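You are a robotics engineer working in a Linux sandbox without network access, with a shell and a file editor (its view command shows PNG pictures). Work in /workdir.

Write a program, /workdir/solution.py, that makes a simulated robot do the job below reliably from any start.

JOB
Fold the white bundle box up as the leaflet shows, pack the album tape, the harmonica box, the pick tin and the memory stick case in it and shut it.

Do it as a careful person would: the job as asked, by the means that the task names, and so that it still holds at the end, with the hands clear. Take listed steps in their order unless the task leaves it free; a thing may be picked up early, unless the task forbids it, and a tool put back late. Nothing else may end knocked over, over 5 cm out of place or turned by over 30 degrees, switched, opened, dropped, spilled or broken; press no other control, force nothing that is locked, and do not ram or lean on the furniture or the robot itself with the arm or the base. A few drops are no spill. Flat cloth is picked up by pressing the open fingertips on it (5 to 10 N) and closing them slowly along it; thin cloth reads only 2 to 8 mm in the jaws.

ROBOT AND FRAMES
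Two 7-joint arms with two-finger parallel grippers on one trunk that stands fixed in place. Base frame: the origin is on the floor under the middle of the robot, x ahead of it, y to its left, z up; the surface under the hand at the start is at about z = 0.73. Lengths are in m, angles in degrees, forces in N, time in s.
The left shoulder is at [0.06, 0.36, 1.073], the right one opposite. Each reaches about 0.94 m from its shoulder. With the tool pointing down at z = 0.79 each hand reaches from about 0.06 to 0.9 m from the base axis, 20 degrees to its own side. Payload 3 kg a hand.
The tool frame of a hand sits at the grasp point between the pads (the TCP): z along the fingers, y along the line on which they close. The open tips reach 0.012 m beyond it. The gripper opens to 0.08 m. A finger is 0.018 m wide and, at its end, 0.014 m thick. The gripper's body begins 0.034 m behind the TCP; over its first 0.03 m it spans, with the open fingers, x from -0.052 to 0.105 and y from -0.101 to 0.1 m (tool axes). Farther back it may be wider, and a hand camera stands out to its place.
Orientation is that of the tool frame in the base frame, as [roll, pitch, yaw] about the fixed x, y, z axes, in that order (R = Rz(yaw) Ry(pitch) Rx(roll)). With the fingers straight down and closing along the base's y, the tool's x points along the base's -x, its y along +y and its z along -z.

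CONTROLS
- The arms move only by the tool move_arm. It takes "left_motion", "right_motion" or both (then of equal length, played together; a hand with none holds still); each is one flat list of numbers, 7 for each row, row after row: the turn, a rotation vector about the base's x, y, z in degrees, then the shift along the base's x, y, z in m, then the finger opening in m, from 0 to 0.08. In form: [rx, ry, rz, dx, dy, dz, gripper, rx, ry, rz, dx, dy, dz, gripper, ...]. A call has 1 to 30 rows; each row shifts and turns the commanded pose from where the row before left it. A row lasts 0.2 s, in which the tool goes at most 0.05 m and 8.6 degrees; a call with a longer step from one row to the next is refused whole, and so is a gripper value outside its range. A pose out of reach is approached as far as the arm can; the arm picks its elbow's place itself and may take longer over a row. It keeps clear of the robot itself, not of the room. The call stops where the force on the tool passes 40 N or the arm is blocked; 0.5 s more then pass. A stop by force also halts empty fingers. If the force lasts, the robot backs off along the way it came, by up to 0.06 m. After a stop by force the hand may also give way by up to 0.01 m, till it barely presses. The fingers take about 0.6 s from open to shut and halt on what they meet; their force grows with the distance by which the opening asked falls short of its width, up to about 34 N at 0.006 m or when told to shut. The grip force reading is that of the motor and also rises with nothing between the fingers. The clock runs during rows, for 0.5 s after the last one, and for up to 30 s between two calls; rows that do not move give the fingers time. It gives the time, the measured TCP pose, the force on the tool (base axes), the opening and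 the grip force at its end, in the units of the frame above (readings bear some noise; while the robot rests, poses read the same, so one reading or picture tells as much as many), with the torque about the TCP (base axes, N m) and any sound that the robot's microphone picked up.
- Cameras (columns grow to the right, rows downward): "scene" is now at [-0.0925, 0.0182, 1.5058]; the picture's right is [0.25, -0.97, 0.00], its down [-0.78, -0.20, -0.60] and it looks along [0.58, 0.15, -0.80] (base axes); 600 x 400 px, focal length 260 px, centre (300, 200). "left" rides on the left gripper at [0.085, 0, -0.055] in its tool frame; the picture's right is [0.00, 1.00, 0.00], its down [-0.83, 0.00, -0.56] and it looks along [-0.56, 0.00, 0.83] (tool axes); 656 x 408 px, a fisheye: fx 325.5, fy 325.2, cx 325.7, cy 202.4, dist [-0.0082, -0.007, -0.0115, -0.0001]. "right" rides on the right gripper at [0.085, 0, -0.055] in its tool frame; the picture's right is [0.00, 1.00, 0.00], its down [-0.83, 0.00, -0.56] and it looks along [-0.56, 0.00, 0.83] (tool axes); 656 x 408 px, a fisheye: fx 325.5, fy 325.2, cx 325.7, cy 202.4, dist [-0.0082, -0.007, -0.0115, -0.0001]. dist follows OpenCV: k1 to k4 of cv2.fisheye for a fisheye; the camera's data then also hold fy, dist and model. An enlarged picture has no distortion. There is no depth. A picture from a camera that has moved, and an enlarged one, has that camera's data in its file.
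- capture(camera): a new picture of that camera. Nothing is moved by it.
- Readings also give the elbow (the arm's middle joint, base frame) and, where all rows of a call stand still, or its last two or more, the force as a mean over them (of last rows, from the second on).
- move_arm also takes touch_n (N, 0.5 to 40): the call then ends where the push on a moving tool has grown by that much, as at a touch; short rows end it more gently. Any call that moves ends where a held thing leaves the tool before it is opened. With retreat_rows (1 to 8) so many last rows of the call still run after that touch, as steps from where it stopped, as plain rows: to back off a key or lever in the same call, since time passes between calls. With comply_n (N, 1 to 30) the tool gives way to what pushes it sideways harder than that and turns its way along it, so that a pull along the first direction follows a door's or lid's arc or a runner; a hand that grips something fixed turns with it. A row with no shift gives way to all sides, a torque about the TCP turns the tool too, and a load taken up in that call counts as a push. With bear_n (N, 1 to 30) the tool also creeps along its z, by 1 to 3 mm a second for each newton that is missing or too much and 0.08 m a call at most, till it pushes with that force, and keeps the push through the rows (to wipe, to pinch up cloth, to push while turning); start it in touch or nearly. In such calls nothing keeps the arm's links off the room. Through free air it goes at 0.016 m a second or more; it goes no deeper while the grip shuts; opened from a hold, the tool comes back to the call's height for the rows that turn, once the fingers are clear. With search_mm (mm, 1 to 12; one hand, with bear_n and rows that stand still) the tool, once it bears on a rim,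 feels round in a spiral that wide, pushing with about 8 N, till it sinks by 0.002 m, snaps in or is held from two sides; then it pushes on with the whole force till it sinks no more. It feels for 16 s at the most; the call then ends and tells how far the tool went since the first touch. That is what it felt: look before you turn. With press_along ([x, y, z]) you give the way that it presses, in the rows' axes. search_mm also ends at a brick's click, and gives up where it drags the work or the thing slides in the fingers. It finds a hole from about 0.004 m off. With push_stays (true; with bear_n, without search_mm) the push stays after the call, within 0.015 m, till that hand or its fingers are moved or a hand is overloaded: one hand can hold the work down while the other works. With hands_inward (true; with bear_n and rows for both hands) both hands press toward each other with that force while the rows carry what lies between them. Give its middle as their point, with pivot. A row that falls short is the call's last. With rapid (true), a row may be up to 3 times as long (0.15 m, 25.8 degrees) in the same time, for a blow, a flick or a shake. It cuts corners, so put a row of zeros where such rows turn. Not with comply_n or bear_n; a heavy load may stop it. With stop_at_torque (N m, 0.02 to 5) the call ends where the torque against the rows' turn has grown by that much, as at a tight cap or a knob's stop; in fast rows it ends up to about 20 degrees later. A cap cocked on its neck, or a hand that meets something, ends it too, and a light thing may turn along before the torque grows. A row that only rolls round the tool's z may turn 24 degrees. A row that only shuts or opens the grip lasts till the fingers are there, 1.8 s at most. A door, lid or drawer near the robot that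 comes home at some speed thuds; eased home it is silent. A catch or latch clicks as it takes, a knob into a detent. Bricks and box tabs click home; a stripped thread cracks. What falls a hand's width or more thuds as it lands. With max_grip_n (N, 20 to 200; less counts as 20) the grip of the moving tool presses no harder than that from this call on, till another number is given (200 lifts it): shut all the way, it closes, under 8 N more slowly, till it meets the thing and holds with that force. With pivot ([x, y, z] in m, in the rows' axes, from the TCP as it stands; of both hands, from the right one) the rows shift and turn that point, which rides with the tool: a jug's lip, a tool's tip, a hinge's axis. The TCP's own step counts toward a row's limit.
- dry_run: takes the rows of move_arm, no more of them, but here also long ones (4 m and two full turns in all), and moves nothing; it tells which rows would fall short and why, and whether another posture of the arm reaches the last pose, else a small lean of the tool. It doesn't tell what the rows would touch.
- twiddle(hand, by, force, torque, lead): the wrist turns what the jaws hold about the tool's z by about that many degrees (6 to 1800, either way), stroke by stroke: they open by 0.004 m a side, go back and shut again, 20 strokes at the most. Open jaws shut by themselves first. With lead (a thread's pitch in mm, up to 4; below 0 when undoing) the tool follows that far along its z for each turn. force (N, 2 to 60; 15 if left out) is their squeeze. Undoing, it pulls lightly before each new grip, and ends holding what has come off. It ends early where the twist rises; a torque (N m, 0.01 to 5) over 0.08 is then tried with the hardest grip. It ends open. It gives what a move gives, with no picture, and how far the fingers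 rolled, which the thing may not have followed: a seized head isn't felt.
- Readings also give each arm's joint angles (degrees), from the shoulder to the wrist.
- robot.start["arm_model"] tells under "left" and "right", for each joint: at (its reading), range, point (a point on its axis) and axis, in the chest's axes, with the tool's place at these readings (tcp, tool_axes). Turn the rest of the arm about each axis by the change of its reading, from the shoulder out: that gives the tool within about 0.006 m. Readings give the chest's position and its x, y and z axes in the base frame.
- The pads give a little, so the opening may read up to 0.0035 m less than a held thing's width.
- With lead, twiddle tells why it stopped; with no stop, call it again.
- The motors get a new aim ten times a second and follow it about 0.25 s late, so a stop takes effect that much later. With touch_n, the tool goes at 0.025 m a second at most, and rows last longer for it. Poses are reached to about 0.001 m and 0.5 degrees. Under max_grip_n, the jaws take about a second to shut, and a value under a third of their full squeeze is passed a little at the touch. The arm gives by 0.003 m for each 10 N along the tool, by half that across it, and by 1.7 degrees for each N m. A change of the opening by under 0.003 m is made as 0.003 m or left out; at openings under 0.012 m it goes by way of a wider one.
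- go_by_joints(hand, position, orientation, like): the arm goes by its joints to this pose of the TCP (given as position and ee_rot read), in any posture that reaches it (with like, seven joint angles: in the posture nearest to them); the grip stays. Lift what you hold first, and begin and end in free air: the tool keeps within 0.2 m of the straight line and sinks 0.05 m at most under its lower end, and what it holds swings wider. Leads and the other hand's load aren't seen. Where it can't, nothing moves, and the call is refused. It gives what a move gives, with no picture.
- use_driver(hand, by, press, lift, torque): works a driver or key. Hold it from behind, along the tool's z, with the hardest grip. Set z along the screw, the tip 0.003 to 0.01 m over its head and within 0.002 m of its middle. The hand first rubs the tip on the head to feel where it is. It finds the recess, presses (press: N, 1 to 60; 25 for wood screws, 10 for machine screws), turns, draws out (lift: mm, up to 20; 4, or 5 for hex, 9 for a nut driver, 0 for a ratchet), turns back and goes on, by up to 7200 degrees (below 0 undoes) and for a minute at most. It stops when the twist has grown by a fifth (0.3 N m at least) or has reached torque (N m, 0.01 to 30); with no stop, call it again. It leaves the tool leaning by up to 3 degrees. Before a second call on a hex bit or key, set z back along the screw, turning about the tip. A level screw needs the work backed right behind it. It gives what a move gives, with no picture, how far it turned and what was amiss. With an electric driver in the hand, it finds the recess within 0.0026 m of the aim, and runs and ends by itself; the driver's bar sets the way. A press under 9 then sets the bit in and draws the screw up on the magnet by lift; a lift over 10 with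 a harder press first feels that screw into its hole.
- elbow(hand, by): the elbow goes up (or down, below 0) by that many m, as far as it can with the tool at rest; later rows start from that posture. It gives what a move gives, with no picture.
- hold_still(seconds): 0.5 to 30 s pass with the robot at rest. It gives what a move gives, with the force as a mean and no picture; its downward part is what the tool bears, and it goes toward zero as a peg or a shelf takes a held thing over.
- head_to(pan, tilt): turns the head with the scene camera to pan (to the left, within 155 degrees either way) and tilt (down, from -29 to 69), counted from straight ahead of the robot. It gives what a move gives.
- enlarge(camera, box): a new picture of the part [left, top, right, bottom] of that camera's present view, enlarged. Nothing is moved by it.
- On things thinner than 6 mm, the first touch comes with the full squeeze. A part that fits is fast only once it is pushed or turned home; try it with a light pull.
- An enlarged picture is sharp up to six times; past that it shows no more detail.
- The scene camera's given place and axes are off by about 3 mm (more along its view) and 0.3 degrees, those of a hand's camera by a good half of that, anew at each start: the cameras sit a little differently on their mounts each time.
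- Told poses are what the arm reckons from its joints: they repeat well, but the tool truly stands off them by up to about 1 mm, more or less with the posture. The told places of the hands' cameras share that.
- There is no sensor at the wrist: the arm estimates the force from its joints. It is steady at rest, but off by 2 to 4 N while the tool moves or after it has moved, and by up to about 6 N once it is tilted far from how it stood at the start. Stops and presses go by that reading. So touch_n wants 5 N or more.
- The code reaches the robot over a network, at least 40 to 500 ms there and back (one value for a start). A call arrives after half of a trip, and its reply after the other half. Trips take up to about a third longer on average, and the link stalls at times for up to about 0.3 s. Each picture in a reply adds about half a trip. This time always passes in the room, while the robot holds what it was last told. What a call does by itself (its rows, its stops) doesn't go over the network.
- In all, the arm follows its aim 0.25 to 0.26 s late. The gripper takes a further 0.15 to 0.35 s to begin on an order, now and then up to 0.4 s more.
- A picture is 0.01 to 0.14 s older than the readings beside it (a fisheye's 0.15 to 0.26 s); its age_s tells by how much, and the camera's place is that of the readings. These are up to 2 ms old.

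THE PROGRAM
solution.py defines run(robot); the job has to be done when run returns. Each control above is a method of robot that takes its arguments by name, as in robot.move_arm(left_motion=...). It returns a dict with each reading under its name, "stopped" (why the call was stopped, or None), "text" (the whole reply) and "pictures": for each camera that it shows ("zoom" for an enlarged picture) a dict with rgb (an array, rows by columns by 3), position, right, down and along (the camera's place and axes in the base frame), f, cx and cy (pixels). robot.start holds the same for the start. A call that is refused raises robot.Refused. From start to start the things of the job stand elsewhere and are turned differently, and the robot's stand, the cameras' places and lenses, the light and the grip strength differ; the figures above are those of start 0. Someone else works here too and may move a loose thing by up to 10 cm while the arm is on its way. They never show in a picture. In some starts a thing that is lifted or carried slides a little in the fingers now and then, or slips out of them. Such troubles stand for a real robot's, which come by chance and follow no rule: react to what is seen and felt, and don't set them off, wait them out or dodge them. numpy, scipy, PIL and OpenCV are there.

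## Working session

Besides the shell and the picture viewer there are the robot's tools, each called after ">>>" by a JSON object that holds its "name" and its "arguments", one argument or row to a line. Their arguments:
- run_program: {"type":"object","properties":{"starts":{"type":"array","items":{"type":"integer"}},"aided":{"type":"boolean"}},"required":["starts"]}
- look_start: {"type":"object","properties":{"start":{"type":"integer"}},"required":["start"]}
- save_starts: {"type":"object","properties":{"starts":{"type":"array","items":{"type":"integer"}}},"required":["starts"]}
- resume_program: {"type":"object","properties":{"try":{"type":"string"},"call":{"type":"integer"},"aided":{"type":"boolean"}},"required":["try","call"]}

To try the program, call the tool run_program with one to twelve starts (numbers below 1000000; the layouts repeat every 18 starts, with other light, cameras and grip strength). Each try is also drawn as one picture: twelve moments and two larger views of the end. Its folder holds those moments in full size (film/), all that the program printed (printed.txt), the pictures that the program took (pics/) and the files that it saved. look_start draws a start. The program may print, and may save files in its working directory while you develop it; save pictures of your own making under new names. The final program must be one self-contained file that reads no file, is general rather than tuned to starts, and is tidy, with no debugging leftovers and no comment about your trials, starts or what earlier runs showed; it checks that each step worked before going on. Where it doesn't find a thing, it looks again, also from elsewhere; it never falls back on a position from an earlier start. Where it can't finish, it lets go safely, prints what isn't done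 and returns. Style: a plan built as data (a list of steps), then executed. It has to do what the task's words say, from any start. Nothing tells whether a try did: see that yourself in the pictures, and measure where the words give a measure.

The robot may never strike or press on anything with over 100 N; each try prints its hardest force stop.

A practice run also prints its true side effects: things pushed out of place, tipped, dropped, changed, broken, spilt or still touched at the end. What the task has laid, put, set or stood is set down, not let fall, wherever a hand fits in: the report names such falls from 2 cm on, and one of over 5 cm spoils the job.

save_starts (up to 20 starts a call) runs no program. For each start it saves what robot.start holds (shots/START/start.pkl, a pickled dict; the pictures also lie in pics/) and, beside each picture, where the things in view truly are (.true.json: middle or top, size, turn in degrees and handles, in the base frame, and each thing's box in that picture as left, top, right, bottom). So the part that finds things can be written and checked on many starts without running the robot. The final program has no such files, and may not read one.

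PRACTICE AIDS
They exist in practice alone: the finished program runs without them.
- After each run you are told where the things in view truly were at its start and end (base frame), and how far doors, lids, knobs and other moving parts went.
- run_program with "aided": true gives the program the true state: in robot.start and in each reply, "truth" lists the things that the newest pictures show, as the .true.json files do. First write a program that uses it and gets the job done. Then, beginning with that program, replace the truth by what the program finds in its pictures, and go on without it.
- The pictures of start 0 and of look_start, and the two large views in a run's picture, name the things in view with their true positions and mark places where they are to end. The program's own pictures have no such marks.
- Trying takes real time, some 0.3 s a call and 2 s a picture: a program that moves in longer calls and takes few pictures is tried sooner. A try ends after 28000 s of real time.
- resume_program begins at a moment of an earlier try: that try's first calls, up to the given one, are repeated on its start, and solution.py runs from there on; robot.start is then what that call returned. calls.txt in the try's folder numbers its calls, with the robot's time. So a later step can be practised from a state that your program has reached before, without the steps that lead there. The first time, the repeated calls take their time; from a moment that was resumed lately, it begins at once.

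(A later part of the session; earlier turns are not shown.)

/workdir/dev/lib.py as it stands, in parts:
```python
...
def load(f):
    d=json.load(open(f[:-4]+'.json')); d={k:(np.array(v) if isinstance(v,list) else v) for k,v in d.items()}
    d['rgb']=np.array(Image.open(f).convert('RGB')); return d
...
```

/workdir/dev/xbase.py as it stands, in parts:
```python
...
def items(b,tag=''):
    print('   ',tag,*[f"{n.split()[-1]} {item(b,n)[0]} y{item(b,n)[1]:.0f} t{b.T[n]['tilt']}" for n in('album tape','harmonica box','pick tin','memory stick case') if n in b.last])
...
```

```bash
cd /workdir/dev; cat src/f_arms.py; cat src/e_goods.py
```

```text
# ---------------------------------------------------------------- the arms

HANDS = ("left", "right")
TIP = 12.5        # from the TCP to the fingertips
FINGER = 13.0     # thickness of a fingertip
RIM = 9.0         # half of its width

Pose = namedtuple("Pose", "point rot opening")
Place = namedtuple("Place", "x y yaw")


def hand_rot(camera, lean_u=0.0, lean_v=0.0):
    """Fingers down, the hand's camera toward that heading, the wrist leaning toward +u and +v."""
    return turn("y", lean_u) * turn("x", -lean_v) * turn("z", camera) * turn("x", 180)


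def at(point, rot, opening, x=0.0, y=0.0, depth=0.0):
    """The pose that brings a spot of the fingers (tool x and y, depth behind the tips) to the point."""
    return Pose(np.array(point, float) - rot.apply([x, y, TIP - depth]), rot, opening)


def low(point, rot, opening, x=0.0, y=0.0):
    """Like at(), but the point's height is that of the fingertips' lowest corner."""
    pose = at(point, rot, opening, x, y)
    up = rot.inv().apply([0, 0, 1])
    pose.point[2] = point[2] - TIP * up[2] + RIM * abs(up[0]) + (opening / 2 + FINGER) * abs(up[1])
    return pose


def to_table(pose, place):
    heading = turn("z", place.yaw)
    return Pose(heading.apply(pose.point) + (place.x, place.y, 0), heading * pose.rot, pose.opening)


def to_box(pose, place):
    back = turn("z", -place.yaw)
    return Pose(back.apply(pose.point - (place.x, place.y, 0)), back * pose.rot, pose.opening)


def difference(start, goal):
    """The turn (a rotation vector) and the shift from one pose to another."""
    return (goal.rot * start.rot.inv()).as_rotvec(degrees=True), goal.point - start.point


def between(start, goal, row, rows):
    """The pose after so many rows. The opening changes in steps that the gripper can follow."""
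    spin, shift = difference(start, goal)
    change = goal.opening - start.opening
    steps = np.clip(abs(change) // 4, 1, rows)
    return Pose(start.point + shift * row / rows, Rotation.from_rotvec(spin * row / rows, degrees=True) * start.rot,
                start.opening + change * np.ceil(row * steps / rows) / steps)


def posture(hand, pose, elbow):
    """Joint angles that about reach the pose, with the elbow swung to the left by that angle."""
    sign, upper_arm, forearm = -1 if hand == "left" else 1, 326, 393
    way = pose.point + pose.rot.apply([0, 0, -207]) - (60, -360 * sign, 1073 - TABLE_Z)
    way[:2] -= 88 * unit(way[:2])
    span = min(np.linalg.norm(way), 700)
    bearing, rise, lift, bend = np.degrees([
        np.arctan2(way[1], way[0]), np.arcsin(unit(way)[2]),
        np.arccos((upper_arm ** 2 + span ** 2 - forearm ** 2) / (2 * upper_arm * span)),
        np.arccos((span ** 2 - upper_arm ** 2 - forearm ** 2) / (2 * upper_arm * forearm))])
    upper = Rotation.from_rotvec(-elbow * unit(way), degrees=True) * turn("ZY", [bearing, 75.4 - rise - lift])
    wrist = (upper * turn("y", bend + 26.7)).inv() * pose.rot
    joints = np.r_[upper.as_euler("ZYZ", degrees=True), bend + 26.7, wrist.as_euler("ZYZ", degrees=True)]
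    joints[::2] *= sign
    joints[6] = (joints[6] + 209) % 360 - 209
    return joints.tolist()


class Arms:
    """Moves the hands through poses in the box's frame, which lies at self.place."""

    def __init__(self, robot):
        self.robot, self.reading, self.place = robot, robot.start, Place(0, 0, 0)
        self.told = {hand: self.measured(hand) for hand in HANDS}
        self.aims = dict(self.told)
        self.clicks = 0

    def measured(self, hand):
        return Pose(1000 * np.array(self.reading[f"{hand}_position"]) - (0, 0, TABLE_Z),
                    turn("xyz", self.reading[f"{hand}_ee_rot"]), 1000 * self.reading[f"{hand}_opening"])

    def pose(self, hand):
        return to_box(self.measured(hand), self.place)

    def aim(self, hand):
        return to_box(self.aims[hand], self.place)

    def force(self, hand):
        return turn("z", -self.place.yaw).apply(self.reading[f"{hand}_force"])

    def note(self, reply):
        self.reading = reply
        self.clicks += " ".join(re.findall(r"heard:.*", reply["text"])).count("click")

    def wait(self, seconds):
        self.note(self.robot.hold_still(seconds=seconds))

    def move(self, left=None, right=None, **manner):
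        """Takes each hand to its pose, or through its list of poses, side by side."""
        paths = {hand: [path] if isinstance(path, Pose) else path
                 for hand, path in zip(HANDS, (left, right)) if path is not None}
        self.follow({hand: [to_table(pose, self.place) for pose in path] for hand, path in paths.items()}, **manner)

    def slide(self, hands, goal):
        """Moves the box's frame to the goal, and these hands with it."""
        places = [Place(*place) for place in np.linspace(self.place, goal, 7)[1:]]
        self.follow({hand: [to_table(self.aim(hand), place) for place in places] for hand in hands},
                    step=9, spin=3, hold=1)
        self.place = goal

    def follow(self, paths, step=35, spin=8, hold=0, carrying=False):
        """Goes at most step mm and spin degrees a row, and then rests for hold rows."""
        rows, last = [], self.told
        for leg in range(max(map(len, paths.values()))):
            goal = {**self.aims, **{hand: path[min(leg, len(path) - 1)] for hand, path in paths.items()}}
            count = 1
            for hand in HANDS:
                angle, way = map(np.linalg.norm, difference(last[hand], goal[hand]))
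                grip = abs(goal[hand].opening - last[hand].opening)
                count = max(count, int(np.ceil(max(way / step, angle / spin, grip / 22))))
            rows += [{hand: between(last[hand], goal[hand], row + 1, count) for hand in HANDS}
                     for row in range(count)]
            last = goal
        self.aims = last
        try:
            self.play(rows + [last] * hold, carrying)
        except Trouble:
            self.aims.update({hand: self.told[hand] for hand in paths})
            raise

    def play(self, rows, carrying):
        """Sends the rows. Card that springs from between the fingers halts a call, but is no trouble."""
        halts = 0
        while rows:
            count = int(np.ceil(len(rows) / np.ceil(len(rows) / 30)))
            motions = {}
            for hand in HANDS:
                path = [self.told[hand]] + [row[hand] for row in rows[:count]]
                numbers = np.array([np.r_[np.concatenate(difference(a, b)), np.clip(b.opening, 0, 80)]
                                    for a, b in zip(path, path[1:])])
                motions[f"{hand}_motion"] = (numbers / (1, 1, 1, 1000, 1000, 1000, 1000)).ravel().tolist()
            self.note(self.robot.move_arm(**motions))
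            stop = self.reading["stopped"]
            if not stop:
                self.told, rows = dict(rows[count - 1]), rows[count:]
                self.check_reach()
                continue
            row = min(count, int((re.search(r"row (\d+)", stop) or (0, count))[1])) - 1
            self.told = {hand: self.measured(hand)._replace(opening=rows[row][hand].opening) for hand in HANDS}
            halts += 1
            if "left the tool" not in stop or carrying or halts > 8:
                raise Trouble(stop.split(" (the readings")[0])
            rows = rows[row:]
            rows[:1] = [{hand: between(self.told[hand], rows[0][hand], k, 2) for hand in HANDS} for k in (1, 2)]

    def check_reach(self):
        for hand in HANDS:
            measured = self.measured(hand)
            if np.linalg.norm(measured.point - self.told[hand].point) > 20:
                self.told[hand] = measured._replace(opening=self.told[hand].opening)
                raise Trouble(f"the {hand} hand fell short of its pose")

    def swing(self, hand, pose, elbow):
        """Goes to a pose in free air by the joints, with the elbow swung to the left by that angle."""
        goal = to_table(pose, self.place)
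        try:
            self.note(self.robot.go_by_joints(
                hand=hand, position=((goal.point + (0, 0, TABLE_Z)) / 1000).tolist(),
                orientation=goal.rot.as_euler("xyz", degrees=True).tolist(), like=posture(hand, goal, elbow)))
            self.told[hand] = self.measured(hand)._replace(opening=self.told[hand].opening)
        except self.robot.Refused:
            pass
        self.follow({hand: [goal]})


# ---------------------------------------------------------------- the goods

Good = namedtuple("Good", "name length width height u v camera")
TAPE = Good("album tape", 109, 17, 69, -37, -18, 180)
HARMONICA = Good("harmonica box", 108, 34, 24, -37, 55, 180)
TIN = Good("pick tin", 50, 50, 18, 50, 46, 205)
CASE = Good("memory stick case", 70, 38, 17, 57, -26, 180)
Found = namedtuple("Found", "x y yaw floor width height")
```

```bash
cd /workdir/dev; cat src/b_box.py; cat src/c_vision.py; cat src/d_table.py; cat build.py; cat ed.py
```

```text
# ---------------------------------------------------------------- the box

CARD = 3.0
FAR, NEAR = 1, -1
SIDE_NAME = {FAR: "far", NEAR: "near"}


class Panel:
    """A convex piece of the flat blank. Its outline starts with its hinge to the parent."""

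    def __init__(self, parent, outline, creases=()):
        self.parent = parent
        corners = np.c_[np.array(outline, float), np.full(len(outline), CARD / 2)]
        edges = np.roll(corners, -1, 0) - corners
        outward = unit(np.cross(edges, [0, 0, 1]))
        outward *= np.sign(dot(outward, corners - corners.mean(0)))[:, None]
        self.hinge, self.axis = corners[0], np.cross([0, 0, 1], outward[0])
        self.normals = np.vstack([outward, [0, 0, 1], [0, 0, -1]])
        self.offsets = np.r_[dot(outward, corners), CARD, 0]
        marks = []
        for i, edge in enumerate(edges):
            count = int(np.linalg.norm(edge) // 8)
            marks += [(corners[i] + edge * (k + 0.5) / count, unit(edge), outward[i],
                       i > 0 and i not in creases) for k in range(count)]
        self.marks, self.along, self.outward, self.cut = map(np.array, zip(*marks))


def band(v0, half0, v1, half1):
    return [(-half0, v0), (half0, v0), (half1, v1), (-half1, v1)]


def make_panels():
    panels = {
        "floor": Panel(None, band(-86.5, 106.5, 86.5, 106.5), (1, 2, 3)),
        "front": Panel("floor", band(-86.5, 106.5, -137.4, 106.5), (2,)),
        "top": Panel("front", band(-137.4, 104, -144.5, 104), (2,)),
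        "inner": Panel("top", band(-144.5, 103.5, -193.2, 100.5)),
        "back": Panel("floor", band(86.5, 106.5, 137.5, 106.5), (2,)),
        "lid": Panel("back", band(137.5, 102, 300.5, 102), (1, 2, 3)),
        "flap": Panel("lid", band(300.5, 97, 343.5, 85)),
    }
    side = np.array([(106.5, -83.3), (106.5, 83.3), (157.5, 83.3), (157.5, -83.3)])
    ear = np.array([(109.5, 83.3), (155.5, 83.3), (155.5, 123), (145.5, 142.5), (109.5, 142.5)])
    wing = np.array([(102, 144), (102, 293), (144.5, 283), (144.5, 200), (137, 170), (120, 147)])
    for sign, name in SIDE_NAME.items():
        panels[f"{name} side"] = Panel("floor", side * (sign, 1), (1, 3))
        panels[f"{name} back ear"] = Panel(f"{name} side", ear * (sign, 1))
        panels[f"{name} front ear"] = Panel(f"{name} side", ear * (sign, -1))
        panels[f"{name} wing"] = Panel("lid", wing * (sign, 1))
    return panels


PANELS = make_panels()


def placed_panels(state):
    """Turn and shift of each panel, for a state that holds x, y, yaw and the creases' angles."""
    placed = {None: (turn("z", state["yaw"]).as_matrix(), np.array([state["x"], state["y"], 0]))}
    for name, panel in PANELS.items():
        rot, shift = placed[panel.parent]
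        fold = cv2.Rodrigues(panel.axis * np.radians(state.get(name, 0.0)))[0]
        placed[name] = (rot @ fold, shift + rot @ (panel.hinge - fold @ panel.hinge))
    return placed


def edge_marks(placed):
    """Points along all panels' edges, with the directions along, outward and up from the card."""
    parts = []
    for name, panel in PANELS.items():
        rot, shift = placed[name]
        parts.append((panel.marks @ rot.T + shift, panel.along @ rot.T, panel.outward @ rot.T,
                      np.tile(rot[:, 2], (len(panel.marks), 1)), panel.cut))
    return [np.concatenate(part) for part in zip(*parts)]


def first_hits(placed, eye, points):
    """Where the rays from the eye first meet the box; 1 is at the points, inf is nowhere."""
    first = np.full(len(points), np.inf)
    for name, panel in PANELS.items():
        rot, shift = placed[name]
        normals = panel.normals @ rot.T
        rate = (points - eye) @ normals.T + 1e-9
        reach = (panel.offsets - normals @ (eye - shift)) / rate
        enter = np.where(rate < 0, reach, 0).max(1)
        leave = np.where(rate > 0, reach, np.inf).min(1)
        first = np.where(enter < leave, np.minimum(first, enter), first)
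    return first


# ---------------------------------------------------------------- seeing

CAMERAS = ("scene", "left", "right")
MOUNT = ("right", "down", "along", "pitch", "pan", "roll")


def mount_spreads(cameras):
    """How far each camera may sit off its told place, in shift and turn."""
    return {(camera, key): spread * (1 if camera == "scene" else 0.6)
            for camera in cameras for key, spread in zip(MOUNT, (3, 3, 5, 0.3, 0.3, 0.3))}


class Picture:
    """A white-balanced picture with its camera. A state may correct the camera's mount."""

    def __init__(self, camera, data):
        self.camera, self.data = camera, data
        rgb = np.asarray(data["rgb"], np.float32)
        low, high = rgb.min(2), rgb.max(2)
        usable = (high < 250) & (low > 0.55 * high)
        white = rgb[usable & (low >= np.percentile(low[usable], 85))].mean(0)
        self.rgb = rgb * (200 / white)

    def mount(self, state):
        error = np.array([state.get((self.camera, key), 0.0) for key in MOUNT])
        axes = np.array([self.data[key] for key in MOUNT[:3]])
        eye = 1000 * np.array(self.data["position"]) - (0, 0, TABLE_Z) + error[:3] @ axes
        return eye, cv2.Rodrigues(np.radians(error[3:]))[0] @ axes

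    def pixels(self, points, state):
        eye, axes = self.mount(state)
        local, data = (points - eye) @ axes.T, self.data
        if data.get("model") == "fisheye":
            radius = np.hypot(local[..., 0], local[..., 1]) + 1e-9
            angle = np.minimum(np.arctan2(radius, local[..., 2]), 1.3)
            scale = angle * np.polyval([*data["dist"][::-1], 1], angle ** 2) / radius
        else:
            scale = 1 / np.maximum(local[..., 2], 1e-3)
        focal = np.array([data["f"], data.get("fy", data["f"])])
        return local[..., :2] * scale[..., None] * focal + (data["cx"] - 0.5, data["cy"] - 0.5)

    def colours(self, pixels):
        """Colours at the pixels; black outside the picture."""
        flat = pixels.astype(np.float32).reshape(len(pixels), -1, 2)
        return cv2.remap(self.rgb, flat, None, cv2.INTER_LINEAR).reshape(*pixels.shape[:-1], 3)


def greenness(rgb):
    return (rgb[..., 1] - np.maximum(rgb[..., 0], rgb[..., 2] - 4)) / (rgb.sum(-1) + 20)


def brownness(rgb):
    return (rgb[..., 0] - rgb[..., 2]) / (rgb.sum(-1) + 20)


def is_table(rgb):
    return greenness(rgb) > 0.04


def is_card(rgb):
    return (rgb.min(-1) > 100) & (np.ptp(rgb, axis=-1) < 0.2 * rgb.max(-1))


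def visible_marks(picture, state):
    """The marks that lie on the box's outline and those on cut edges that face the camera.

    Gives for each its number, its offset across the card and the way out of the box or edge.
    """
    placed = placed_panels(state)
    points, along, outward, up, cut = edge_marks(placed)
    eye = picture.mount(state)[0]
    view = unit(points - eye)
    across = unit(np.cross(along, view))
    outline = []
    for face in (1, -1):
        out = across * np.sign(dot(across, outward + face * up))[:, None]
        rim = points + face * up * CARD / 2
        index = np.flatnonzero(dot(view, outward) * dot(view, face * up) < 0)
        for gap in (1.5, 6):
            index = index[np.isinf(first_hits(placed, eye, rim[index] + gap * out[index]))]
        outline.append((index, np.full(len(index), face * CARD / 2), out[index]))
    index = np.flatnonzero(cut & (dot(view, outward) < -0.5))
    index = index[first_hits(placed, eye, points[index] + outward[index]) > 1]
    return [np.concatenate(part) for part in zip(*outline)], (index, np.zeros(len(index)), across[index])


def mark_places(marks, index, offset):
    return marks[0][index] + offset[:, None] * marks[3][index]


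def find_outline(profiles, _, allowed):
    """The step from card to table on each profile, and whether there is a clear one."""
    green = ndimage.uniform_filter1d(np.clip(greenness(profiles), 0, 0.09), 4, axis=1)
    inner, outer = np.roll(green, 2, 1), np.roll(green, -3, 1)
    lit = np.roll(profiles.min(2), 3, 1) > 45
    step = (outer - inner) * allowed * lit * (inner < 0.04) * (outer > 0.04)
    rows, best = np.arange(len(profiles))[:, None], step.argmax(1)
    window = np.clip(best[:, None] + np.arange(-4, 4), 0, profiles.shape[1] - 1)
    red = profiles[rows, window, 0]
    contrast = red[:, 1] - red[:, -1]
    share = np.clip((red - red[:, -1:]) / np.maximum(contrast, 1)[:, None], 0, 1)
    share[:, 0] = 1
    place = np.where(contrast > 30, window[:, 0] - 0.5 + share.sum(1), best)
    return place, step.max(1) > 0.03


def find_cut_edge(profiles, widths, allowed):
    """The middle of the brown strip on each profile, and whether there is a clear one."""
    brown = ndimage.gaussian_filter1d(np.clip(brownness(profiles), 0, 0.25), 0.8, axis=1)
    rows, steps = np.arange(len(profiles))[:, None], np.arange(profiles.shape[1])

    def beside(share, more):
        distance = np.rint(widths * share + more).astype(int)[:, None]
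        return [brown[rows, np.clip(steps + way * distance, 0, steps[-1])] for way in (1, -1)]

    ridge = ((brown + sum(beside(0.3, 0))) / 3 - np.maximum(*beside(0.5, 2.5))) * allowed
    best = ridge.argmax(1)
    weight = np.maximum(ridge - 0.5 * ridge.max(1, keepdims=True), 0) * (abs(steps - best[:, None]) < 7)
    return (weight @ steps) / (weight.sum(1) + 1e-9), (ridge.max(1) > 0.035) & (widths > 2)


Edges = namedtuple("Edges", "picture index offset normal pixel scale")


def measure_edges(picture, state, reach):
    """Looks for the box's edges within reach (mm) of where the state puts them."""
    marks, found = edge_marks(placed_panels(state)), []
    steps = np.arange(-48, 49)
    for (index, offset, out), finder in zip(visible_marks(picture, state), (find_outline, find_cut_edge)):
        if not len(index):
            continue
        points = mark_places(marks, index, offset)
        pixel = picture.pixels(points, state)
        along, across, thick = (picture.pixels(points + way, state) - pixel
                                for way in (marks[1][index], out, CARD * marks[3][index]))
        normal = unit(along[:, ::-1] * (1, -1))
        normal *= np.sign(dot(normal, across))[:, None]
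        scale = dot(normal, across)
        line = pixel[:, None] + steps[:, None] * normal[:, None]
        colours = np.array([picture.colours(line + k * along[:, None]) for k in np.arange(-3, 3.1, 0.75)])
        inside = ndimage.minimum_filter1d(colours.sum(3).min(0), 9, axis=1) > 12
        allowed = inside & (abs(steps) <= np.clip(reach * scale, 3, 40)[:, None])
        place, clear = finder(colours.mean(0), abs(dot(normal, thick)), allowed)
        pixel = pixel + (place + steps[0])[:, None] * normal
        found.append(Edges(picture, *(a[clear] for a in (index, offset, normal, pixel, scale))))
    return found


def fit_box(pictures, guess, spreads, reach=12):
    """Fits the state's entries named in spreads to the pictures.

    Gives the new state and how uncertain each fitted entry still is.
    """
    keys, prior = list(spreads), np.array(list(spreads.values()), float)
    start = np.array([guess.get(key, 0.0) for key in keys])
    values = start.copy()

    def misses(values, found):
        state = {**guess, **dict(zip(keys, values))}
        marks = edge_marks(placed_panels(state))
        return np.concatenate([[]] + [
            dot(e.picture.pixels(mark_places(marks, e.index, e.offset), state) - e.pixel, e.normal)
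            / (0.5 + 0.3 * e.scale) for e in found])

    for near in np.geomspace(reach, 2, 5):
        state = {**guess, **dict(zip(keys, values))}
        found = [edges for picture in pictures for edges in measure_edges(picture, state, near)]
        miss = misses(values, found)
        slopes = np.array([(misses(values + 0.01 * step, found) - miss) / 0.01 for step in np.eye(len(keys))]).T
        change = np.zeros(len(keys))
        for width in np.geomspace(2 * near, near / 2, 8):
            weights = 0.25 / (1 + ((miss + slopes @ change) / width) ** 2) ** 2
            information = slopes.T * weights @ slopes + np.diag(prior ** -2)
            change = -np.linalg.solve(information, slopes.T @ (weights * miss) + (values - start) / prior ** 2)
        values = values + change
    return {**guess, **dict(zip(keys, values))}, dict(zip(keys, np.diag(np.linalg.inv(information)) ** 0.5))


GRID = 4.0
GRID_X, GRID_Y = np.arange(100, 1000, GRID), np.arange(-600, 1000, GRID)


def top_view(picture, state):
    """The picture laid on the table's plane, with x down the rows and y along them."""
    x, y = np.meshgrid(GRID_X, GRID_Y, indexing="ij")
    return picture.colours(picture.pixels(np.dstack([x, y, 0 * x]), state))


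def search_box(picture, guess, span, yaws):
    """Searches round the guess for the place where card lies inside the outline and table outside."""
    view, (index, offset, out) = top_view(picture, guess), visible_marks(picture, guess)[0]
    eye, middle = picture.mount(guess)[0], np.array([guess["x"], guess["y"]])
    points = mark_places(edge_marks(placed_panels(guess)), index, offset)[::2]
    shifts = np.stack(np.meshgrid(*[np.arange(-span, span + 1, 8)] * 2), -1).reshape(-1, 1, 2)
    best = (-1, guess)
    for yaw in yaws:
        score = 0
        for gap, mask in ((-7, is_card(view)), (7, is_table(view))):
            ray = points + gap * out[::2] - eye
            shadow = (eye - ray * eye[2] / ray[:, 2:])[:, :2] - middle
            places = shadow @ turn("z", yaw).as_matrix()[:2, :2].T + middle + shifts
            cells = np.clip(np.rint((places - (GRID_X[0], GRID_Y[0])) / GRID), 0, np.array(mask.shape) - 1)
            score = score + mask[tuple(cells.astype(int).transpose(2, 0, 1))] / 2
        score = (score ** 2).mean(1)
        if score.max() > best[0]:
            x, y = middle + shifts[score.argmax(), 0]
            best = (score.max(), {**guess, "x": x, "y": y, "yaw": guess["yaw"] + yaw})
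    return best



Table = namedtuple("Table", "edge left leaflet board")


def survey_table(picture, state):
    """Finds the free part of the table round the flat blank.

    Gives the x of the near edge, the y of the left end, the x of the leaflet's foot and the y
    at which the board of goods ends.
    """
    x, y = np.meshgrid(GRID_X, GRID_Y, indexing="ij")
    eye = picture.mount(state)[0]
    blank = np.isfinite(first_hits(placed_panels(state), eye, np.c_[x.ravel(), y.ravel(), 0 * x.ravel()]))
    blank = ndimage.binary_dilation(blank.reshape(x.shape), iterations=2)
    green = ndimage.binary_opening(is_table(top_view(picture, state)), iterations=2)
    labels = ndimage.label(green | blank)[0]
    top = green & (labels == labels[blank][0])
    xs, ys = GRID_X[top.sum(1) > 25], GRID_Y[top.sum(0) > 15]
    if not len(xs) or not len(ys):
        raise Trouble("the table is not seen")
    taken = ndimage.binary_opening(~green & ~blank & (x > xs[0]) & (y > ys[0]), iterations=3)
    ahead = taken & (x > state["x"] + 100) & (abs(y - state["y"] - 50) < 150)
    leaflet = x[ahead].min(initial=GRID_X[-1])
    beside = taken & (x < leaflet - 20) & (y < state["y"] - 80)
    return Table(xs[0], ys[-1], leaflet, y[beside].max(initial=ys[0]))
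#!/usr/bin/env python3
# build.py final | build.py [last] | build.py RUN_START first [last] [extra.py]
import sys,glob,pickle,base64
src=''.join(open(f).read() for f in sorted(glob.glob('/workdir/dev/src/*.py'))); a=sys.argv[1:]
extra=''.join(open(x).read() for x in a if x.endswith('.py')); a=[x for x in a if not x.endswith('.py')]
if a!=['final']:
    res,first,last=None,0,99
    if a and '_' in a[0]:
        r,s=a[0].split('_'); d=f'/workdir/runs/{r}_start{s}'; first=int(a[1]); last=int(a[2]) if len(a)>2 else 99
        c,st=pickle.load(open(d+'/dev.pkl','rb'))['states'][first]; res=(c,base64.b64encode(st).decode()); print('try',d.split('/')[-1],'call',c)
    elif a: last=int(a[0])
    src+=open('/workdir/dev/wrap.py').read()+f'\nRESUME={res!r}\nFIRST,LAST={first},{last}\n'+extra
compile(src,'solution.py','exec'); open('/workdir/solution.py','w').write(src)
import re
class Ed:
    def __init__(s,name):
        import glob; s.p=glob.glob(f'/workdir/dev/src/{name}*.py')[0] if '/' not in name else name; s.s=open(s.p).read()
    def __enter__(s): return s
    def __exit__(s,t,*a):
        if t is None: open(s.p,'w').write(s.s)
    def rep(s,a,b,n=1):
        assert s.s.count(a)==n,(a,s.s.count(a)); s.s=s.s.replace(a,b)
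    def fn(s,name,text):
        """replace a def (function or method) by text"""
        m=re.search(r'^( *)def '+name+r'\(',s.s,re.M); assert m,name; ind=m[1]; lines=s.s[m.start():].split('\n'); k=1
        while k<len(lines) and (not lines[k].strip() or lines[k].startswith(ind+' ')): k+=1
        while not lines[k-1].strip(): k-=1
        rest='\n'.join(lines[k:])
        s.s=s.s[:m.start()]+(text.strip('\n')+'\n'+rest if text.strip() else rest.lstrip('\n'))
```

```bash
cd /workdir; ls runs | tail -30; ls runs/059_start13; tail -60 runs/059_start13/solution.py; cat runs/059_start13/printed.txt | cut -c1-220 | tail -40
```

```text
061_start13
062_start13
063_start13
064_start13
065_start13
066_start13
067_start13
068_start13
069_start13
070_start5
071_start13
072_start13
073_start13
074_start13
075_start13
076_start13
077_start13
078_start4
078_start5
079_start4
079_start8
080_start4
081_start4
082_start8
083_start4
083_start8
084_start8
085_start4
085_start8
086_start8
calls.txt
film
film.png
log.pkl
pics
printed.txt
solution.py
    for k in range(max(len(x) for x in P.values())):
        nxt=dict(cur); n=1
        for h in P:
            p,R,g=P[h][min(k,len(P[h])-1)]
            nxt[h]=(cur[h][0] if p is None else np.array(p,float),cur[h][1] if R is None else R,cur[h][2] if g is None else g)
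            n=max(n,int(np.ceil(np.linalg.norm(nxt[h][0]-cur[h][0])/v)),int(np.ceil(np.degrees((nxt[h][1]*cur[h][1].inv()).magnitude())/w)),int(np.ceil(abs(nxt[h][2]-cur[h][2])/22)))
        for i in range(1,n+1):
            row={}
            for h in cur:
                (p0,R0,g0),(p1,R1,g1)=cur[h],nxt[h]; m=max(1,min(n,int(abs(g1-g0)/4)))
                row[h]=(p0+(p1-p0)*i/n,Rot.from_rotvec((R1*R0.inv()).as_rotvec()*i/n)*R0,g0+(g1-g0)*np.ceil(i*m/n)/m)
            T.append(row)
        cur=nxt
    T+=[cur]*hold; hs=list(P); tries=0
    while T:
        n=-(-len(T)//(-(-len(T)//30))); M={}
        for h in hs:
            p0,R0=s.aim(h); M[h+'_motion']=[]
            for row in T[:n]:
                p,R,g=row[h]; M[h+'_motion']+=[float(x) for x in(*s.B.apply((R*R0.inv()).as_rotvec(degrees=True)),*s.B.apply(p-p0)/1000,min(.08,max(0,g/1000)))]; p0,R0=p,R
        s.note(s.robot.move_arm(**M,**kw)); why=s.r['stopped']
        if not why:
            for h in hs: s.cmd[h]=(s.O+s.B.apply(T[n-1][h][0]),s.B*T[n-1][h][1]); s.g[h]=T[n-1][h][2]
            T=T[n:]; continue
        k=min(n,int((re.search(r'row (\d+)',why) or [0,n])[1]))-1
        for h in hs: s.g[h]=T[k][h][2]
        s.sync('left','right')
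        if 'left the tool' in why and not carrying and tries<8:
            print('  (left the tool, row',k,')'); tries+=1; hs=['left','right']; T=T[max(0,k-1):]; continue
        if 'touch_n' not in kw and not soft: print('STOP',why[:90]); s.show('stop'); s.ang('stop'); raise SystemExit
        return s.r
    for h in P:
        e=np.linalg.norm(s.cmd[h][0]-s.world(h)[0])
        if e>18: print('SHORT',h,round(e,1),s.extra()); s.sync(h)
    return s.r
Bot.go=go
def run(robot):
    b=Bot(robot); home(b,483,140.5); b.g={'left':30,'right':30}
    assume(b,'left',palm(-1,43,0,30)); home(b,488,142.3); b.B=rot('z',.6); assume(b,'right',lead(-55.5,66,30,20))
    def step(W,hold=1,v=4):
        b.go(right=[lead(*w) for w in W],v=v,w=5,hold=hold,soft=True); b.show(f'{W[-1]}'); state(b,'',('right',)); e=b.extra(); e and print(e)
    step([(-56,55,38,15,0),(-46,49,46,10,0),(-36,42,56,5,0)])
    step([(-39.7,26.7,52,0,0)])
    step([(-47.8,17,44,-2,0)])
    step([(-58,10.5,33,-3,0)])
    step([(-66,10,24,-3,0)])
    step([(-74,10.5,14,-1,0)],3)
    step([(-80,11,6,1,0)],3)
    step([(-83,11,0,2,0)],3)
    step([(-83,10,0,0,0)],3)
    step([(-83,4,0,0,0)],3)
    step([(-83,-1,0,0,0)],3)
    step([(-83,8,0,0,0),(-76,8,14,0,0)],3)
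    step([(-76,1,14,0,0)],3)
    step([(-76,12,14,0,0),(-68,12,30,0,0),(-68,90,30,0,0)],3,10)
    b.zoom((0,-70,30),130)
run0=run
def run(robot):
    try: run0(robot)
    finally: pickle.dump(LOG,open('log.pkl','wb'))
(-36, 42, 56, 5, 0) t 220.4 l p[-2.8 82.1 16.3] f[ 1.   5.9 22.8] g29.9 r p[  0.1 -64.3  52.9] f[-1.7 -1.5  2.9] g55.9  
     box [-0.  -0.3  1. ] 1.0 0 ls=89 rs=89 lfe=97 rfe=97 lbe=90 rbe=89 fw=91 wt=75 iw=29
(-39.7, 26.7, 52, 0, 0) t 222.5 l p[-2.8 82.  16.3] f[ 1.5  5.7 21.8] g29.9 r p[  0.6 -65.2  40.5] f[-0.3 -0.1  5.1] g52.2  
     box [-0.  -0.3  1. ] 1.0 0 ls=89 rs=90 lfe=92 rfe=93 lbe=90 rbe=89 fw=90 wt=91 iw=29
(-47.8, 17, 44, -2, 0) t 224.4 l p[-2.8 82.  16.3] f[ 1.6  5.5 21.5] g29.9 r p[  0.6 -68.2  31.5] f[-0.3  1.3  3.5] g44.4  
     box [-0.  -0.3  1. ] 1.0 0 ls=90 rs=90 lfe=90 rfe=90 lbe=87 rbe=86 fw=90 wt=98 iw=37
  (left the tool, row 2 )
(-58, 10.5, 33, -3, 0) t 227.8 l p[-3.  81.7 16.4] f[ 2.8  6.1 19.1] g30.1 r p[  0.9 -72.6  25.1] f[-0.4  0.7  3.1] g34.0  
     box [-0.  -0.3  1. ] 1.0 0 ls=90 rs=90 lfe=90 rfe=90 lbe=86 rbe=86 fw=90 wt=97 iw=52
(-66, 10, 24, -3, 0) t 229.3 l p[-3.  81.7 16.3] f[ 3.   6.4 19. ] g30.1 r p[  1.3 -76.6  24.8] f[0.4 0.4 4.1] g26.0  
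     box [-0.  -0.3  1. ] 1.0 0 ls=90 rs=90 lfe=90 rfe=90 lbe=86 rbe=86 fw=90 wt=97 iw=61
(-74, 10.5, 14, -1, 0) t 231.2 l p[-2.9 81.4 16.4] f[ 3.1  6.2 18.7] g30.1 r p[  1.3 -80.   25.5] f[-1.7 -0.5  7. ] g19.1  
     box [-0.  -0.3  1. ] 1.0 0 ls=90 rs=90 lfe=90 rfe=90 lbe=86 rbe=86 fw=90 wt=80 iw=86
(-80, 11, 6, 1, 0) t 233.6 l p[-3.  80.9 16.4] f[ 2.4  3.9 18.7] g30.1 r p[  1.1 -85.8  26.2] f[ 0.5 -7.7  9. ] g9.0  
     box [-0.  -1.3  1. ] 1.0 0 ls=90 rs=90 lfe=90 rfe=90 lbe=86 rbe=86 fw=90 wt=70 iw=110
(-83, 11, 0, 2, 0) t 235.5 l p[-3.  81.  16.4] f[ 2.5  3.9 18.7] g30.1 r p[  1.1 -85.8  26.2] f[ 2.1 -6.   7.4] g9.0  
     box [-0.  -1.3  1. ] 1.0 0 ls=90 rs=90 lfe=90 rfe=90 lbe=86 rbe=86 fw=90 wt=70 iw=110
(-83, 10, 0, 0, 0) t 237.4 l p[-3.  81.  16.4] f[ 2.1  4.5 19. ] g30.1 r p[  1.1 -85.6  26. ] f[ -0.8 -10.1  12.5] g9.0  
     box [-0.  -1.3  1. ] 1.0 0 ls=90 rs=90 lfe=90 rfe=90 lbe=86 rbe=86 fw=90 wt=72 iw=108
(-83, 4, 0, 0, 0) t 239.4 l p[-3.  81.1 16.4] f[ 3.   4.6 18.1] g30.1 r p[  1.2 -85.5  26. ] f[ -5.2 -14.6  25.9] g9.0  
     box [-0.  -1.3  1. ] 1.0 0 ls=90 rs=90 lfe=90 rfe=90 lbe=86 rbe=86 fw=90 wt=72 iw=108
(-83, -1, 0, 0, 0) t 241.3 l p[-2.1 81.7 16.7] f[4.2 3.  2.4] g29.9 r p[  2.1 -85.5  25.8] f[-0.  -2.6  4.5] g9.0 stopped in row 4 (ri 
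     box [ 1.  -1.3  1. ] 1.0 0 ls=90 rs=90 lfe=90 rfe=90 lbe=86 rbe=86 fw=90 wt=73 iw=107
stops so far: 1, the hardest at 42 N | stopped in row 4 (right hand): the force on the tool passed its limit at 42 N (the readings are from after the stop); the commanded pose is now the measured one
(-76, 8, 14, 0, 0) t 243.9 l p[-2.4 81.7 16.8] f[2.7 4.4 4.1] g30.1 r p[ -0.6 -82.8  20.2] f[-1.  -2.5  5.8] g14.3  
     box [ 1.  -0.3  1. ] 1.0 0 ls=90 rs=89 lfe=90 rfe=90 lbe=86 rbe=86 fw=90 wt=82 iw=97
heard: click, click | stops so far: 1, the hardest at 42 N
(-76, 1, 14, 0, 0) t 246.0 l p[-2.4 81.6 16.8] f[3.3 4.6 3.6] g30.1 r p[ -0.4 -82.3  19.7] f[-5.  -5.4 19.1] g15.0  
     box [ 1.  -0.3  1. ] 1.0 0 ls=90 rs=89 lfe=90 rfe=90 lbe=86 rbe=86 fw=90 wt=85 iw=94
stops so far: 1, the hardest at 42 N
(-68, 90, 30, 0, 0) t 250.3 l p[-2.5 81.6 16.7] f[2.3 4.1 4.3] g30.1 r p[ -0.3 -82.3 101.2] f[ 0.2 -2.1 -0.5] g30.6  
     box [ 1.  -0.3  1. ] 1.0 0 ls=90 rs=89 lfe=90 rfe=90 lbe=86 rbe=86 fw=90 wt=85 iw=94
stops so far: 1, the hardest at 42 N
```

```bash
cd /workdir; grep -n -A22 "== 15" runs/085_start8/log.txt | cut -c1-260; echo; cut -c1-260 runs/086_start8/log.txt | tail -50; tail -30 runs/086_start8/solution.py | cut -c1-220
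```

```text
106:== 15 fold the front wall over and lock its tabs (call 115)
107-   116 move t198.0 l p[-3.9 83.1 16.4] f[ 1.1  4.2 16.6] g29.7 r p[   0.  -195.7   63.2] f[-0.8 -1.5 -0.9] g0.0 
108-   117 move t201.3 l p[-3.9 83.  16.4] f[ 1.9  3.5 16.6] g29.7 r p[  -0.2 -120.8   78.8] f[ 0.9 -2.4  1.5] g19.8 
109-   118 move t205.1 l p[-3.9 83.1 16.4] f[ 2.   3.5 17.1] g29.7 r p[ -0.3 -75.5  61.6] f[ 0.7 -3.8  2.3] g42.1 
110-   119 move t208.8 l p[-3.9 82.8 16.4] f[ 1.9  3.3 16.4] g29.9 r p[ -0.1 -76.9  27.3] f[-0.3 -0.7  9.7] g21.6 
111-   120 move t210.8 l p[-3.9 82.8 16.4] f[ 2.3  2.8 16.3] g29.9 r p[ -0.1 -77.6  27.4] f[ 2.5  5.7 13.8] g20.7 
112-   121 move t211.9 l p[-3.9 82.7 16.4] f[ 2.6  2.8 16.2] g29.9 r p[ -0.2 -78.1  27.4] f[ 1.2  3.2 15.8] g19.8 
113-   122 move t213.8 l p[-4.2 81.3 16.5] f[ 1.4 -2.5 17.1] g29.9 r p[ -1.7 -78.8  20.2] f[0.8 4.9 7.3] g22.1 
114-   123 move t214.9 l p[-4.2 81.3 16.5] f[ 2.3 -2.5 16.4] g29.9 r p[ -1.7 -79.   20.2] f[-0.   3.4  7.9] g21.6 
115-   124 move t216.7 l p[-4.2 81.2 16.4] f[ 1.5 -2.6 17.4] g29.9 r p[ -1.5 -78.   19.8] f[-0.3  6.8 10.6] g23.7 
116-   125 move t219.4 l p[-4.  80.1 16.5] f[ 0.6 -3.8 17.8] g29.9 r p[ -1.  -82.8 101.1] f[ 0.4 -1.7 -0.5] g30.4 
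117-   126 move t223.3 l p[ -0.3  82.2 135.8] f[ 2.3 -0.5 -0.9] g30.4 r p[-107.1  -24.3  128.4] f[ 0.4 -2.  -1.1] g30.4 
118-   LOOK 129 err -5.0 -1.1 yaw -1.6/-1 (ns 91/84) (fs 90/81) (nbe 89/85) front=100~2/50 top=85~15/50 inner=95~15/44
119-== 16 bring the lid within reach (call 129)
120-   130 move t225.9 l p[110.7 182.7 183.3] f[1.2 0.5 0. ] g30.4 r p[-106.9  -22.9  128.4] f[ 1.   0.2 -1.3] g30.4 
121-   131 move t228.0 l p[109.9 182.4 183.6] f[ 1.5 -0.2  0.1] g30.4 r p[-106.4  -24.9   39.9] f[ 1.2 -1.9  1. ] g30.4 
122-   132 move t230.1 l p[110.  182.4 183.6] f[ 1.6 -0.1  0.3] g30.4 r p[-106.8  -24.6   39. ] f[ 0.6 -1.1 -0.5] g2.8 
123-   133 move t235.7 l p[109.9 182.4 183.6] f[ 2.3 -0.4  0.2] g30.4 r p[  -5.2 -165.6   39.2] f[ 0.8 -1.9 -2.1] g2.8 
124-   134 move t238.2 l p[206.2 165.6 183.7] f[ 0.8 -2.1  0.5] g30.4 r p[-107.1  -24.3  129. ] f[-1.9 -1.2 -1.5] g29.7 
125-== 17 reach the wings (call 134)
126-   135 go_b t240.2 l p[120.3 210.8 100.6] f[ 0.6 -1.3 -0.2] g30.4 r p[-106.9  -24.2  129. ] f[-1.  -0.6 -0.5] g29.7 
127-   136 move t241.3 l p[120.3 208.9 100.6] f[ 0.2 -1.   0.4] g75.9 r p[-106.8  -24.3  129. ] f[-1.  -0.6 -0.5] g29.7 
128-   137 go_b t243.2 l p[120.2 209.2 100.5] f[-0.3 -1.3  0.6] g75.9 r p[-152.6   99.9  104.1] f[-1.  -1.7 -1.7] g29.7 

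== 15 fold the front wall over and lock its tabs (call 115)
   116 move t197.7 l p[-4.  83.1 16.4] f[ 1.2  4.3 16.7] g29.7 r p[  -0.1 -195.8   63. ] f[-0.7 -0.9 -0.8] g0.0 
   117 move t201.0 l p[-4.  82.9 16.4] f[ 1.8  3.6 16.6] g29.7 r p[  -0.3 -120.5   79. ] f[ 0.1 -2.   1.8] g19.8 
   118 move t204.8 l p[-4.  83.  16.4] f[ 2.   3.5 16.5] g29.7 r p[ -0.  -77.6  63.3] f[ 1.  -3.9  2.3] g37.7 
   PEEK [-0.3  0.5  1. ] 0.0 0 {'front': 91, 'top': 65, 'inner': 23, 'ns': 90, 'fs': 89, 'nfe': 108, 'ffe': 109}
   121 move t206.3 l p[-4.  82.9 16.4] f[ 1.9  3.4 16.6] g29.7 r p[ -0.4 -70.6  58.5] f[-0.9 -2.1  3.1] g45.8 
   PEEK [-0.3  0.5  1. ] 0.0 0 {'front': 91, 'top': 74, 'inner': 23, 'ns': 90, 'fs': 89, 'nfe': 104, 'ffe': 104}
   124 move t207.6 l p[-4.  82.9 16.4] f[ 2.2  3.2 16.4] g29.7 r p[ -0.8 -64.5  53.3] f[ 1.4 -3.3  4.2] g55.4 
   PEEK [-0.3  0.5  1. ] 0.0 0 {'front': 91, 'top': 77, 'inner': 28, 'ns': 90, 'fs': 90, 'nfe': 103, 'ffe': 103}
   127 move t209.5 l p[-4.  82.8 16.4] f[ 1.8  2.8 16.7] g29.9 r p[ -1.5 -65.2  38.8] f[ 1.3 -0.1  1.7] g52.7 
   PEEK [-0.3  0.5  1. ] 0.0 0 {'front': 90, 'top': 94, 'inner': 30, 'ns': 91, 'fs': 90, 'nfe': 92, 'ffe': 92}
   130 move t211.0 l p[-4.  82.7 16.4] f[ 2.   3.  16.6] g29.9 r p[ -1.4 -68.2  30.8] f[ 1.  -1.2  4.2] g43.7 
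   PEEK [-0.3  0.5  1. ] 0.0 0 {'front': 89, 'top': 98, 'inner': 40, 'ns': 91, 'fs': 90, 'nfe': 90, 'ffe': 90}
   133 move t212.4 l p[-3.9 82.8 16.4] f[ 2.1  2.6 16.7] g29.9 r p[ -1.1 -72.1  24.4] f[0.5 2.7 2.8] g33.1 
   PEEK [-0.3  0.5  1. ] 0.0 0 {'front': 89, 'top': 98, 'inner': 54, 'ns': 91, 'fs': 90, 'nfe': 90, 'ffe': 90}
   136 move t214.0 l p[-3.9 82.4 16.4] f[ 1.6  1.6 16.8] g29.9 r p[ -1.9 -75.6  22. ] f[3.5 4.4 0.7] g26.2 
   PEEK [-0.3  0.5  1. ] 0.0 0 {'front': 89, 'top': 96, 'inner': 63, 'ns': 91, 'fs': 90, 'nfe': 90, 'ffe': 90}
   139 move t215.2 l p[-4.  81.8 16.5] f[ 2.8 -0.1 16.6] g29.9 r p[ -1.7 -77.5  22.7] f[-0.6 -1.4  3.1] g22.3 
   PEEK [-0.3 -0.5  1. ] -1.0 0 {'front': 89, 'top': 88, 'inner': 75, 'ns': 91, 'fs': 90, 'nfe': 90, 'ffe': 90}
Traceback (most recent call last):
  File "solution.py", line 1158, in run
    ok = perform(job, step) if 'perform' in globals() else step.action(job, *step.arguments)
                                                           ~~~~~~~~~~~^^^^^^^^^^^^^^^^^^^^^^
  File "solution.py", line 871, in lock_front
    arms.move(right=[leading(*spot, FINGER) for spot in ((-78, 76, 30, 20), (-66, 73, 30, 20), (-55.5, 66, 30, 20))]
    ~~~~~~~~~^^^^^^^^^^^^^^^^^^^^^^^^^^^^^^^^^^^^^^^^^^^^^^^^^^^^^^^^^^^^^^^^^^^^^^^^^^^^^^^^^^^^^^^^^^^^^^^^^^^^^^^
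  File "solution.py", line 1184, in move
    s.robot.enlarge(camera='right',box=[128,100,528,367]); raise Trouble('x')
                                                           ^^^^^^^^^^^^^^^^^^
<run_path>.Trouble: x

   END 145 err 0.3 0.5 yaw -0.4/0 (ffe 95/90) (front 29/89) (top 3/84) (inner 14/80)
            job.stepno, job.lastlook = k, ''; log(f'== {k} {step.what} (call {spy.calls})')
            ok = perform(job, step) if 'perform' in globals() else step.action(job, *step.arguments)
            print(k, round(spy.t), job.lastlook)
            if ok is False: break
    except Exception as e:
        print('FAILED in', k, step.what, repr(e)); log(traceback.format_exc())
        spy.fresh = set()
        for c in CAMERAS: spy.capture(camera=c)
        print(compare(job, 'END'))
    finally:
        open('log.txt', 'w').write(LOGF.getvalue()); pickle.dump(dict(states=states, looks=LOOKS, joints=spy.joints, goods=GOODS), open('dev.pkl', 'wb'))

RESUME=(115, 'gASVDQcAAAAAAAB9lCiMA2JveJR9lCiMAXiUjBZudW1weS5fY29yZS5tdWx0aWFycmF5lIwGc2NhbGFylJOUjAVudW1weZSMBWR0eXBllJOUjAJmOJSJiIeUUpQoSwOMATyUTk5OSv////9K/////0sAdJRiQwiHLE9btGKAQJSGlFKUjAF5lGgGaAxDCGNkmxS0F3NAlIaUUp
FIRST,LAST=15,15
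def peek(self, names, cams=('left','right')):
    spy=self.robot; spy.fresh=set()
    for c in cams: spy.capture(camera=c)
    b=spy.T['white bundle box']; e=turn('z',-self.arms.place.yaw).apply([1000*b['centre'][0]-self.arms.place.x,1000*b['centre'][1]-self.arms.place.y,1000*b['centre'][2]-730])
    log('   PEEK',e,b['yaw'],b['tilt'],{short(n):(round(spy.T[n]['now']) if n in spy.fresh else None) for n in names})
def shot(self):
    for c in CAMERAS: self.robot.capture(camera=c)
    peek(self,list(TRUE.values()),CAMERAS)
move0=Arms.move; N=[0]
def move(s,left=None,right=None,**k):
    if k.get('spin')==5:
        for p in right[3:]:
            move0(s,None,p if N[0] else right[:4],**k); N[0]+=1; peek(s.robot.job,('front','top','inner','near side','far side','near front ear','far front ear'),('right','scene'))
        s.robot.enlarge(camera='right',box=[128,100,528,367]); raise Trouble('x')
    else: move0(s,left,right,**k)
Arms.move=move
```

```bash
cd /workdir; python3 - <<'E'
import pickle
d=pickle.load(open('runs/085_start8/dev.pkl','rb'))
L=d['looks'][-1]
for n,t in L['truth'].items(): print(n,{k:v for k,v in t.items() if k not in('name','box')})
E
```

```text
white bundle box {'centre': [0.537, 0.208, 0.732], 'size': [0.213, 0.173, 0.003], 'yaw': 28.0, 'tilt': 0, 'foot_top_z': [0.73, 0.733]}
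album tape {'centre': [0.572, -0.175, 0.773], 'size': [0.109, 0.069, 0.017], 'yaw': -173.0, 'tilt': 90, 'foot_top_z': [0.739, 0.808]}
inside {'top': [0.536, 0.209, 0.733], 'size': [0.186, 0.136], 'yaw': 28.0}
harmonica box {'centre': [0.561, -0.085, 0.751], 'size': [0.108, 0.034, 0.024], 'yaw': -173.0, 'tilt': 0, 'foot_top_z': [0.739, 0.763]}
pick tin {'centre': [0.599, 0.005, 0.748], 'size': [0.05, 0.05, 0.018], 'yaw': -173.0, 'tilt': 0, 'foot_top_z': [0.739, 0.757]}
memory stick case {'centre': [0.505, -0.007, 0.747], 'size': [0.038, 0.07, 0.017], 'yaw': -173.0, 'tilt': 0, 'foot_top_z': [0.739, 0.756]}
bundle goods board {'centre': [0.56, -0.08, 0.742], 'size': [0.19, 0.27, 0.025], 'yaw': -173.0, 'tilt': 0, 'foot_top_z': [0.73, 0.755]}
front {'centre': [0.586, 0.116, 0.751], 'moves': 'turns', 'axis': [-0.88, -0.47, 0.0], 'pivot': [0.578, 0.131, 0.731], 'now': 49.1, 'shut_open': [90.0, 0.0]}
top {'centre': [0.659, 0.131, 0.774], 'moves': 'turns', 'axis': [-0.77, -0.64, 0.0], 'pivot': [0.66, 0.131, 0.77], 'now': 49.9, 'shut_open': [90.0, 0.0]}
near side {'centre': [0.44, 0.156, 0.757], 'moves': 'turns', 'axis': [-0.47, 0.88, 0.0], 'pivot': [0.443, 0.158, 0.732], 'now': 83.6, 'shut_open': [90.0, 0.0]}
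back {'centre': [0.484, 0.307, 0.732], 'moves': 'turns', 'axis': [0.88, 0.47, 0.0], 'pivot': [0.496, 0.284, 0.732], 'now': -0.0, 'shut_open': [90.0, 0.0]}
far side {'centre': [0.634, 0.26, 0.757], 'moves': 'turns', 'axis': [0.47, -0.88, 0.0], 'pivot': [0.631, 0.258, 0.732], 'now': 80.6, 'shut_open': [90.0, 0.0]}
inner {'centre': [0.584, 0.12, 0.792], 'handles': [[0.577, 0.132, 0.803]], 'moves': 'turns', 'axis': [-0.88, -0.47, 0.0], 'pivot': [0.593, 0.103, 0.777], 'now': 43.3, 'shut_open': [90.0, 0.0]}
near front ear {'centre': [0.505, 0.096, 0.76], 'handles': [[0.526, 0.107, 0.753]], 'moves': 'turns', 'axis': [-0.1, -0.05, 0.99], 'pivot': [0.479, 0.083, 0.758], 'now': 89.3, 'shut_open': [90.0, 0.0]}
far front ear {'centre': [0.648, 0.172, 0.761], 'handles': [[0.628, 0.161, 0.761]], 'moves': 'turns', 'axis': [-0.14, -0.08, -0.99], 'pivot': [0.674, 0.187, 0.757], 'now': 88.9, 'shut_open': [90.0, 0.0]}
near back ear {'centre': [0.425, 0.245, 0.76], 'handles': [[0.444, 0.258, 0.752]], 'moves': 'turns', 'axis': [0.1, 0.05, -0.99], 'pivot': [0.401, 0.23, 0.758], 'now': 84.3, 'shut_open': [90.0, 0.0]}
far back ear {'centre': [0.57, 0.321, 0.761], 'handles': [[0.55, 0.312, 0.761]], 'moves': 'turns', 'axis': [0.14, 0.08, 0.99], 'pivot': [0.595, 0.333, 0.757], 'now': 87.3, 'shut_open': [90.0, 0.0]}
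far wing {'centre': [0.52, 0.451, 0.751], 'handles': [[0.514, 0.461, 0.766]], 'moves': 'turns', 'axis': [0.47, -0.88, 0.0], 'pivot': [0.523, 0.449, 0.731], 'now': 94.7, 'shut_open': [90.0, 0.0]}
lid {'centre': [0.433, 0.401, 0.731], 'moves': 'turns', 'axis': [0.88, 0.47, 0.0], 'pivot': [0.472, 0.329, 0.731], 'now': 0.0, 'shut_open': [90.0, 0.0]}
near wing {'centre': [0.325, 0.347, 0.735], 'handles': [[0.306, 0.35, 0.737]], 'moves': 'turns', 'axis': [-0.47, 0.88, 0.0], 'pivot': [0.343, 0.353, 0.731], 'now': 9.8, 'shut_open': [90.0, 0.0]}
box leaflet {'centre': [0.879, 0.3, 0.863], 'size': [0.42, 0.193, 0.265], 'yaw': -89.0, 'tilt': 0, 'foot_top_z': [0.73, 0.995]}
flap {'centre': [0.385, 0.492, 0.732], 'handles': [[0.379, 0.504, 0.732]], 'moves': 'turns', 'axis': [0.88, 0.47, 0.0], 'pivot': [0.395, 0.473, 0.731], 'now': 0.2, 'shut_open': [90.0, 0.0]}
```

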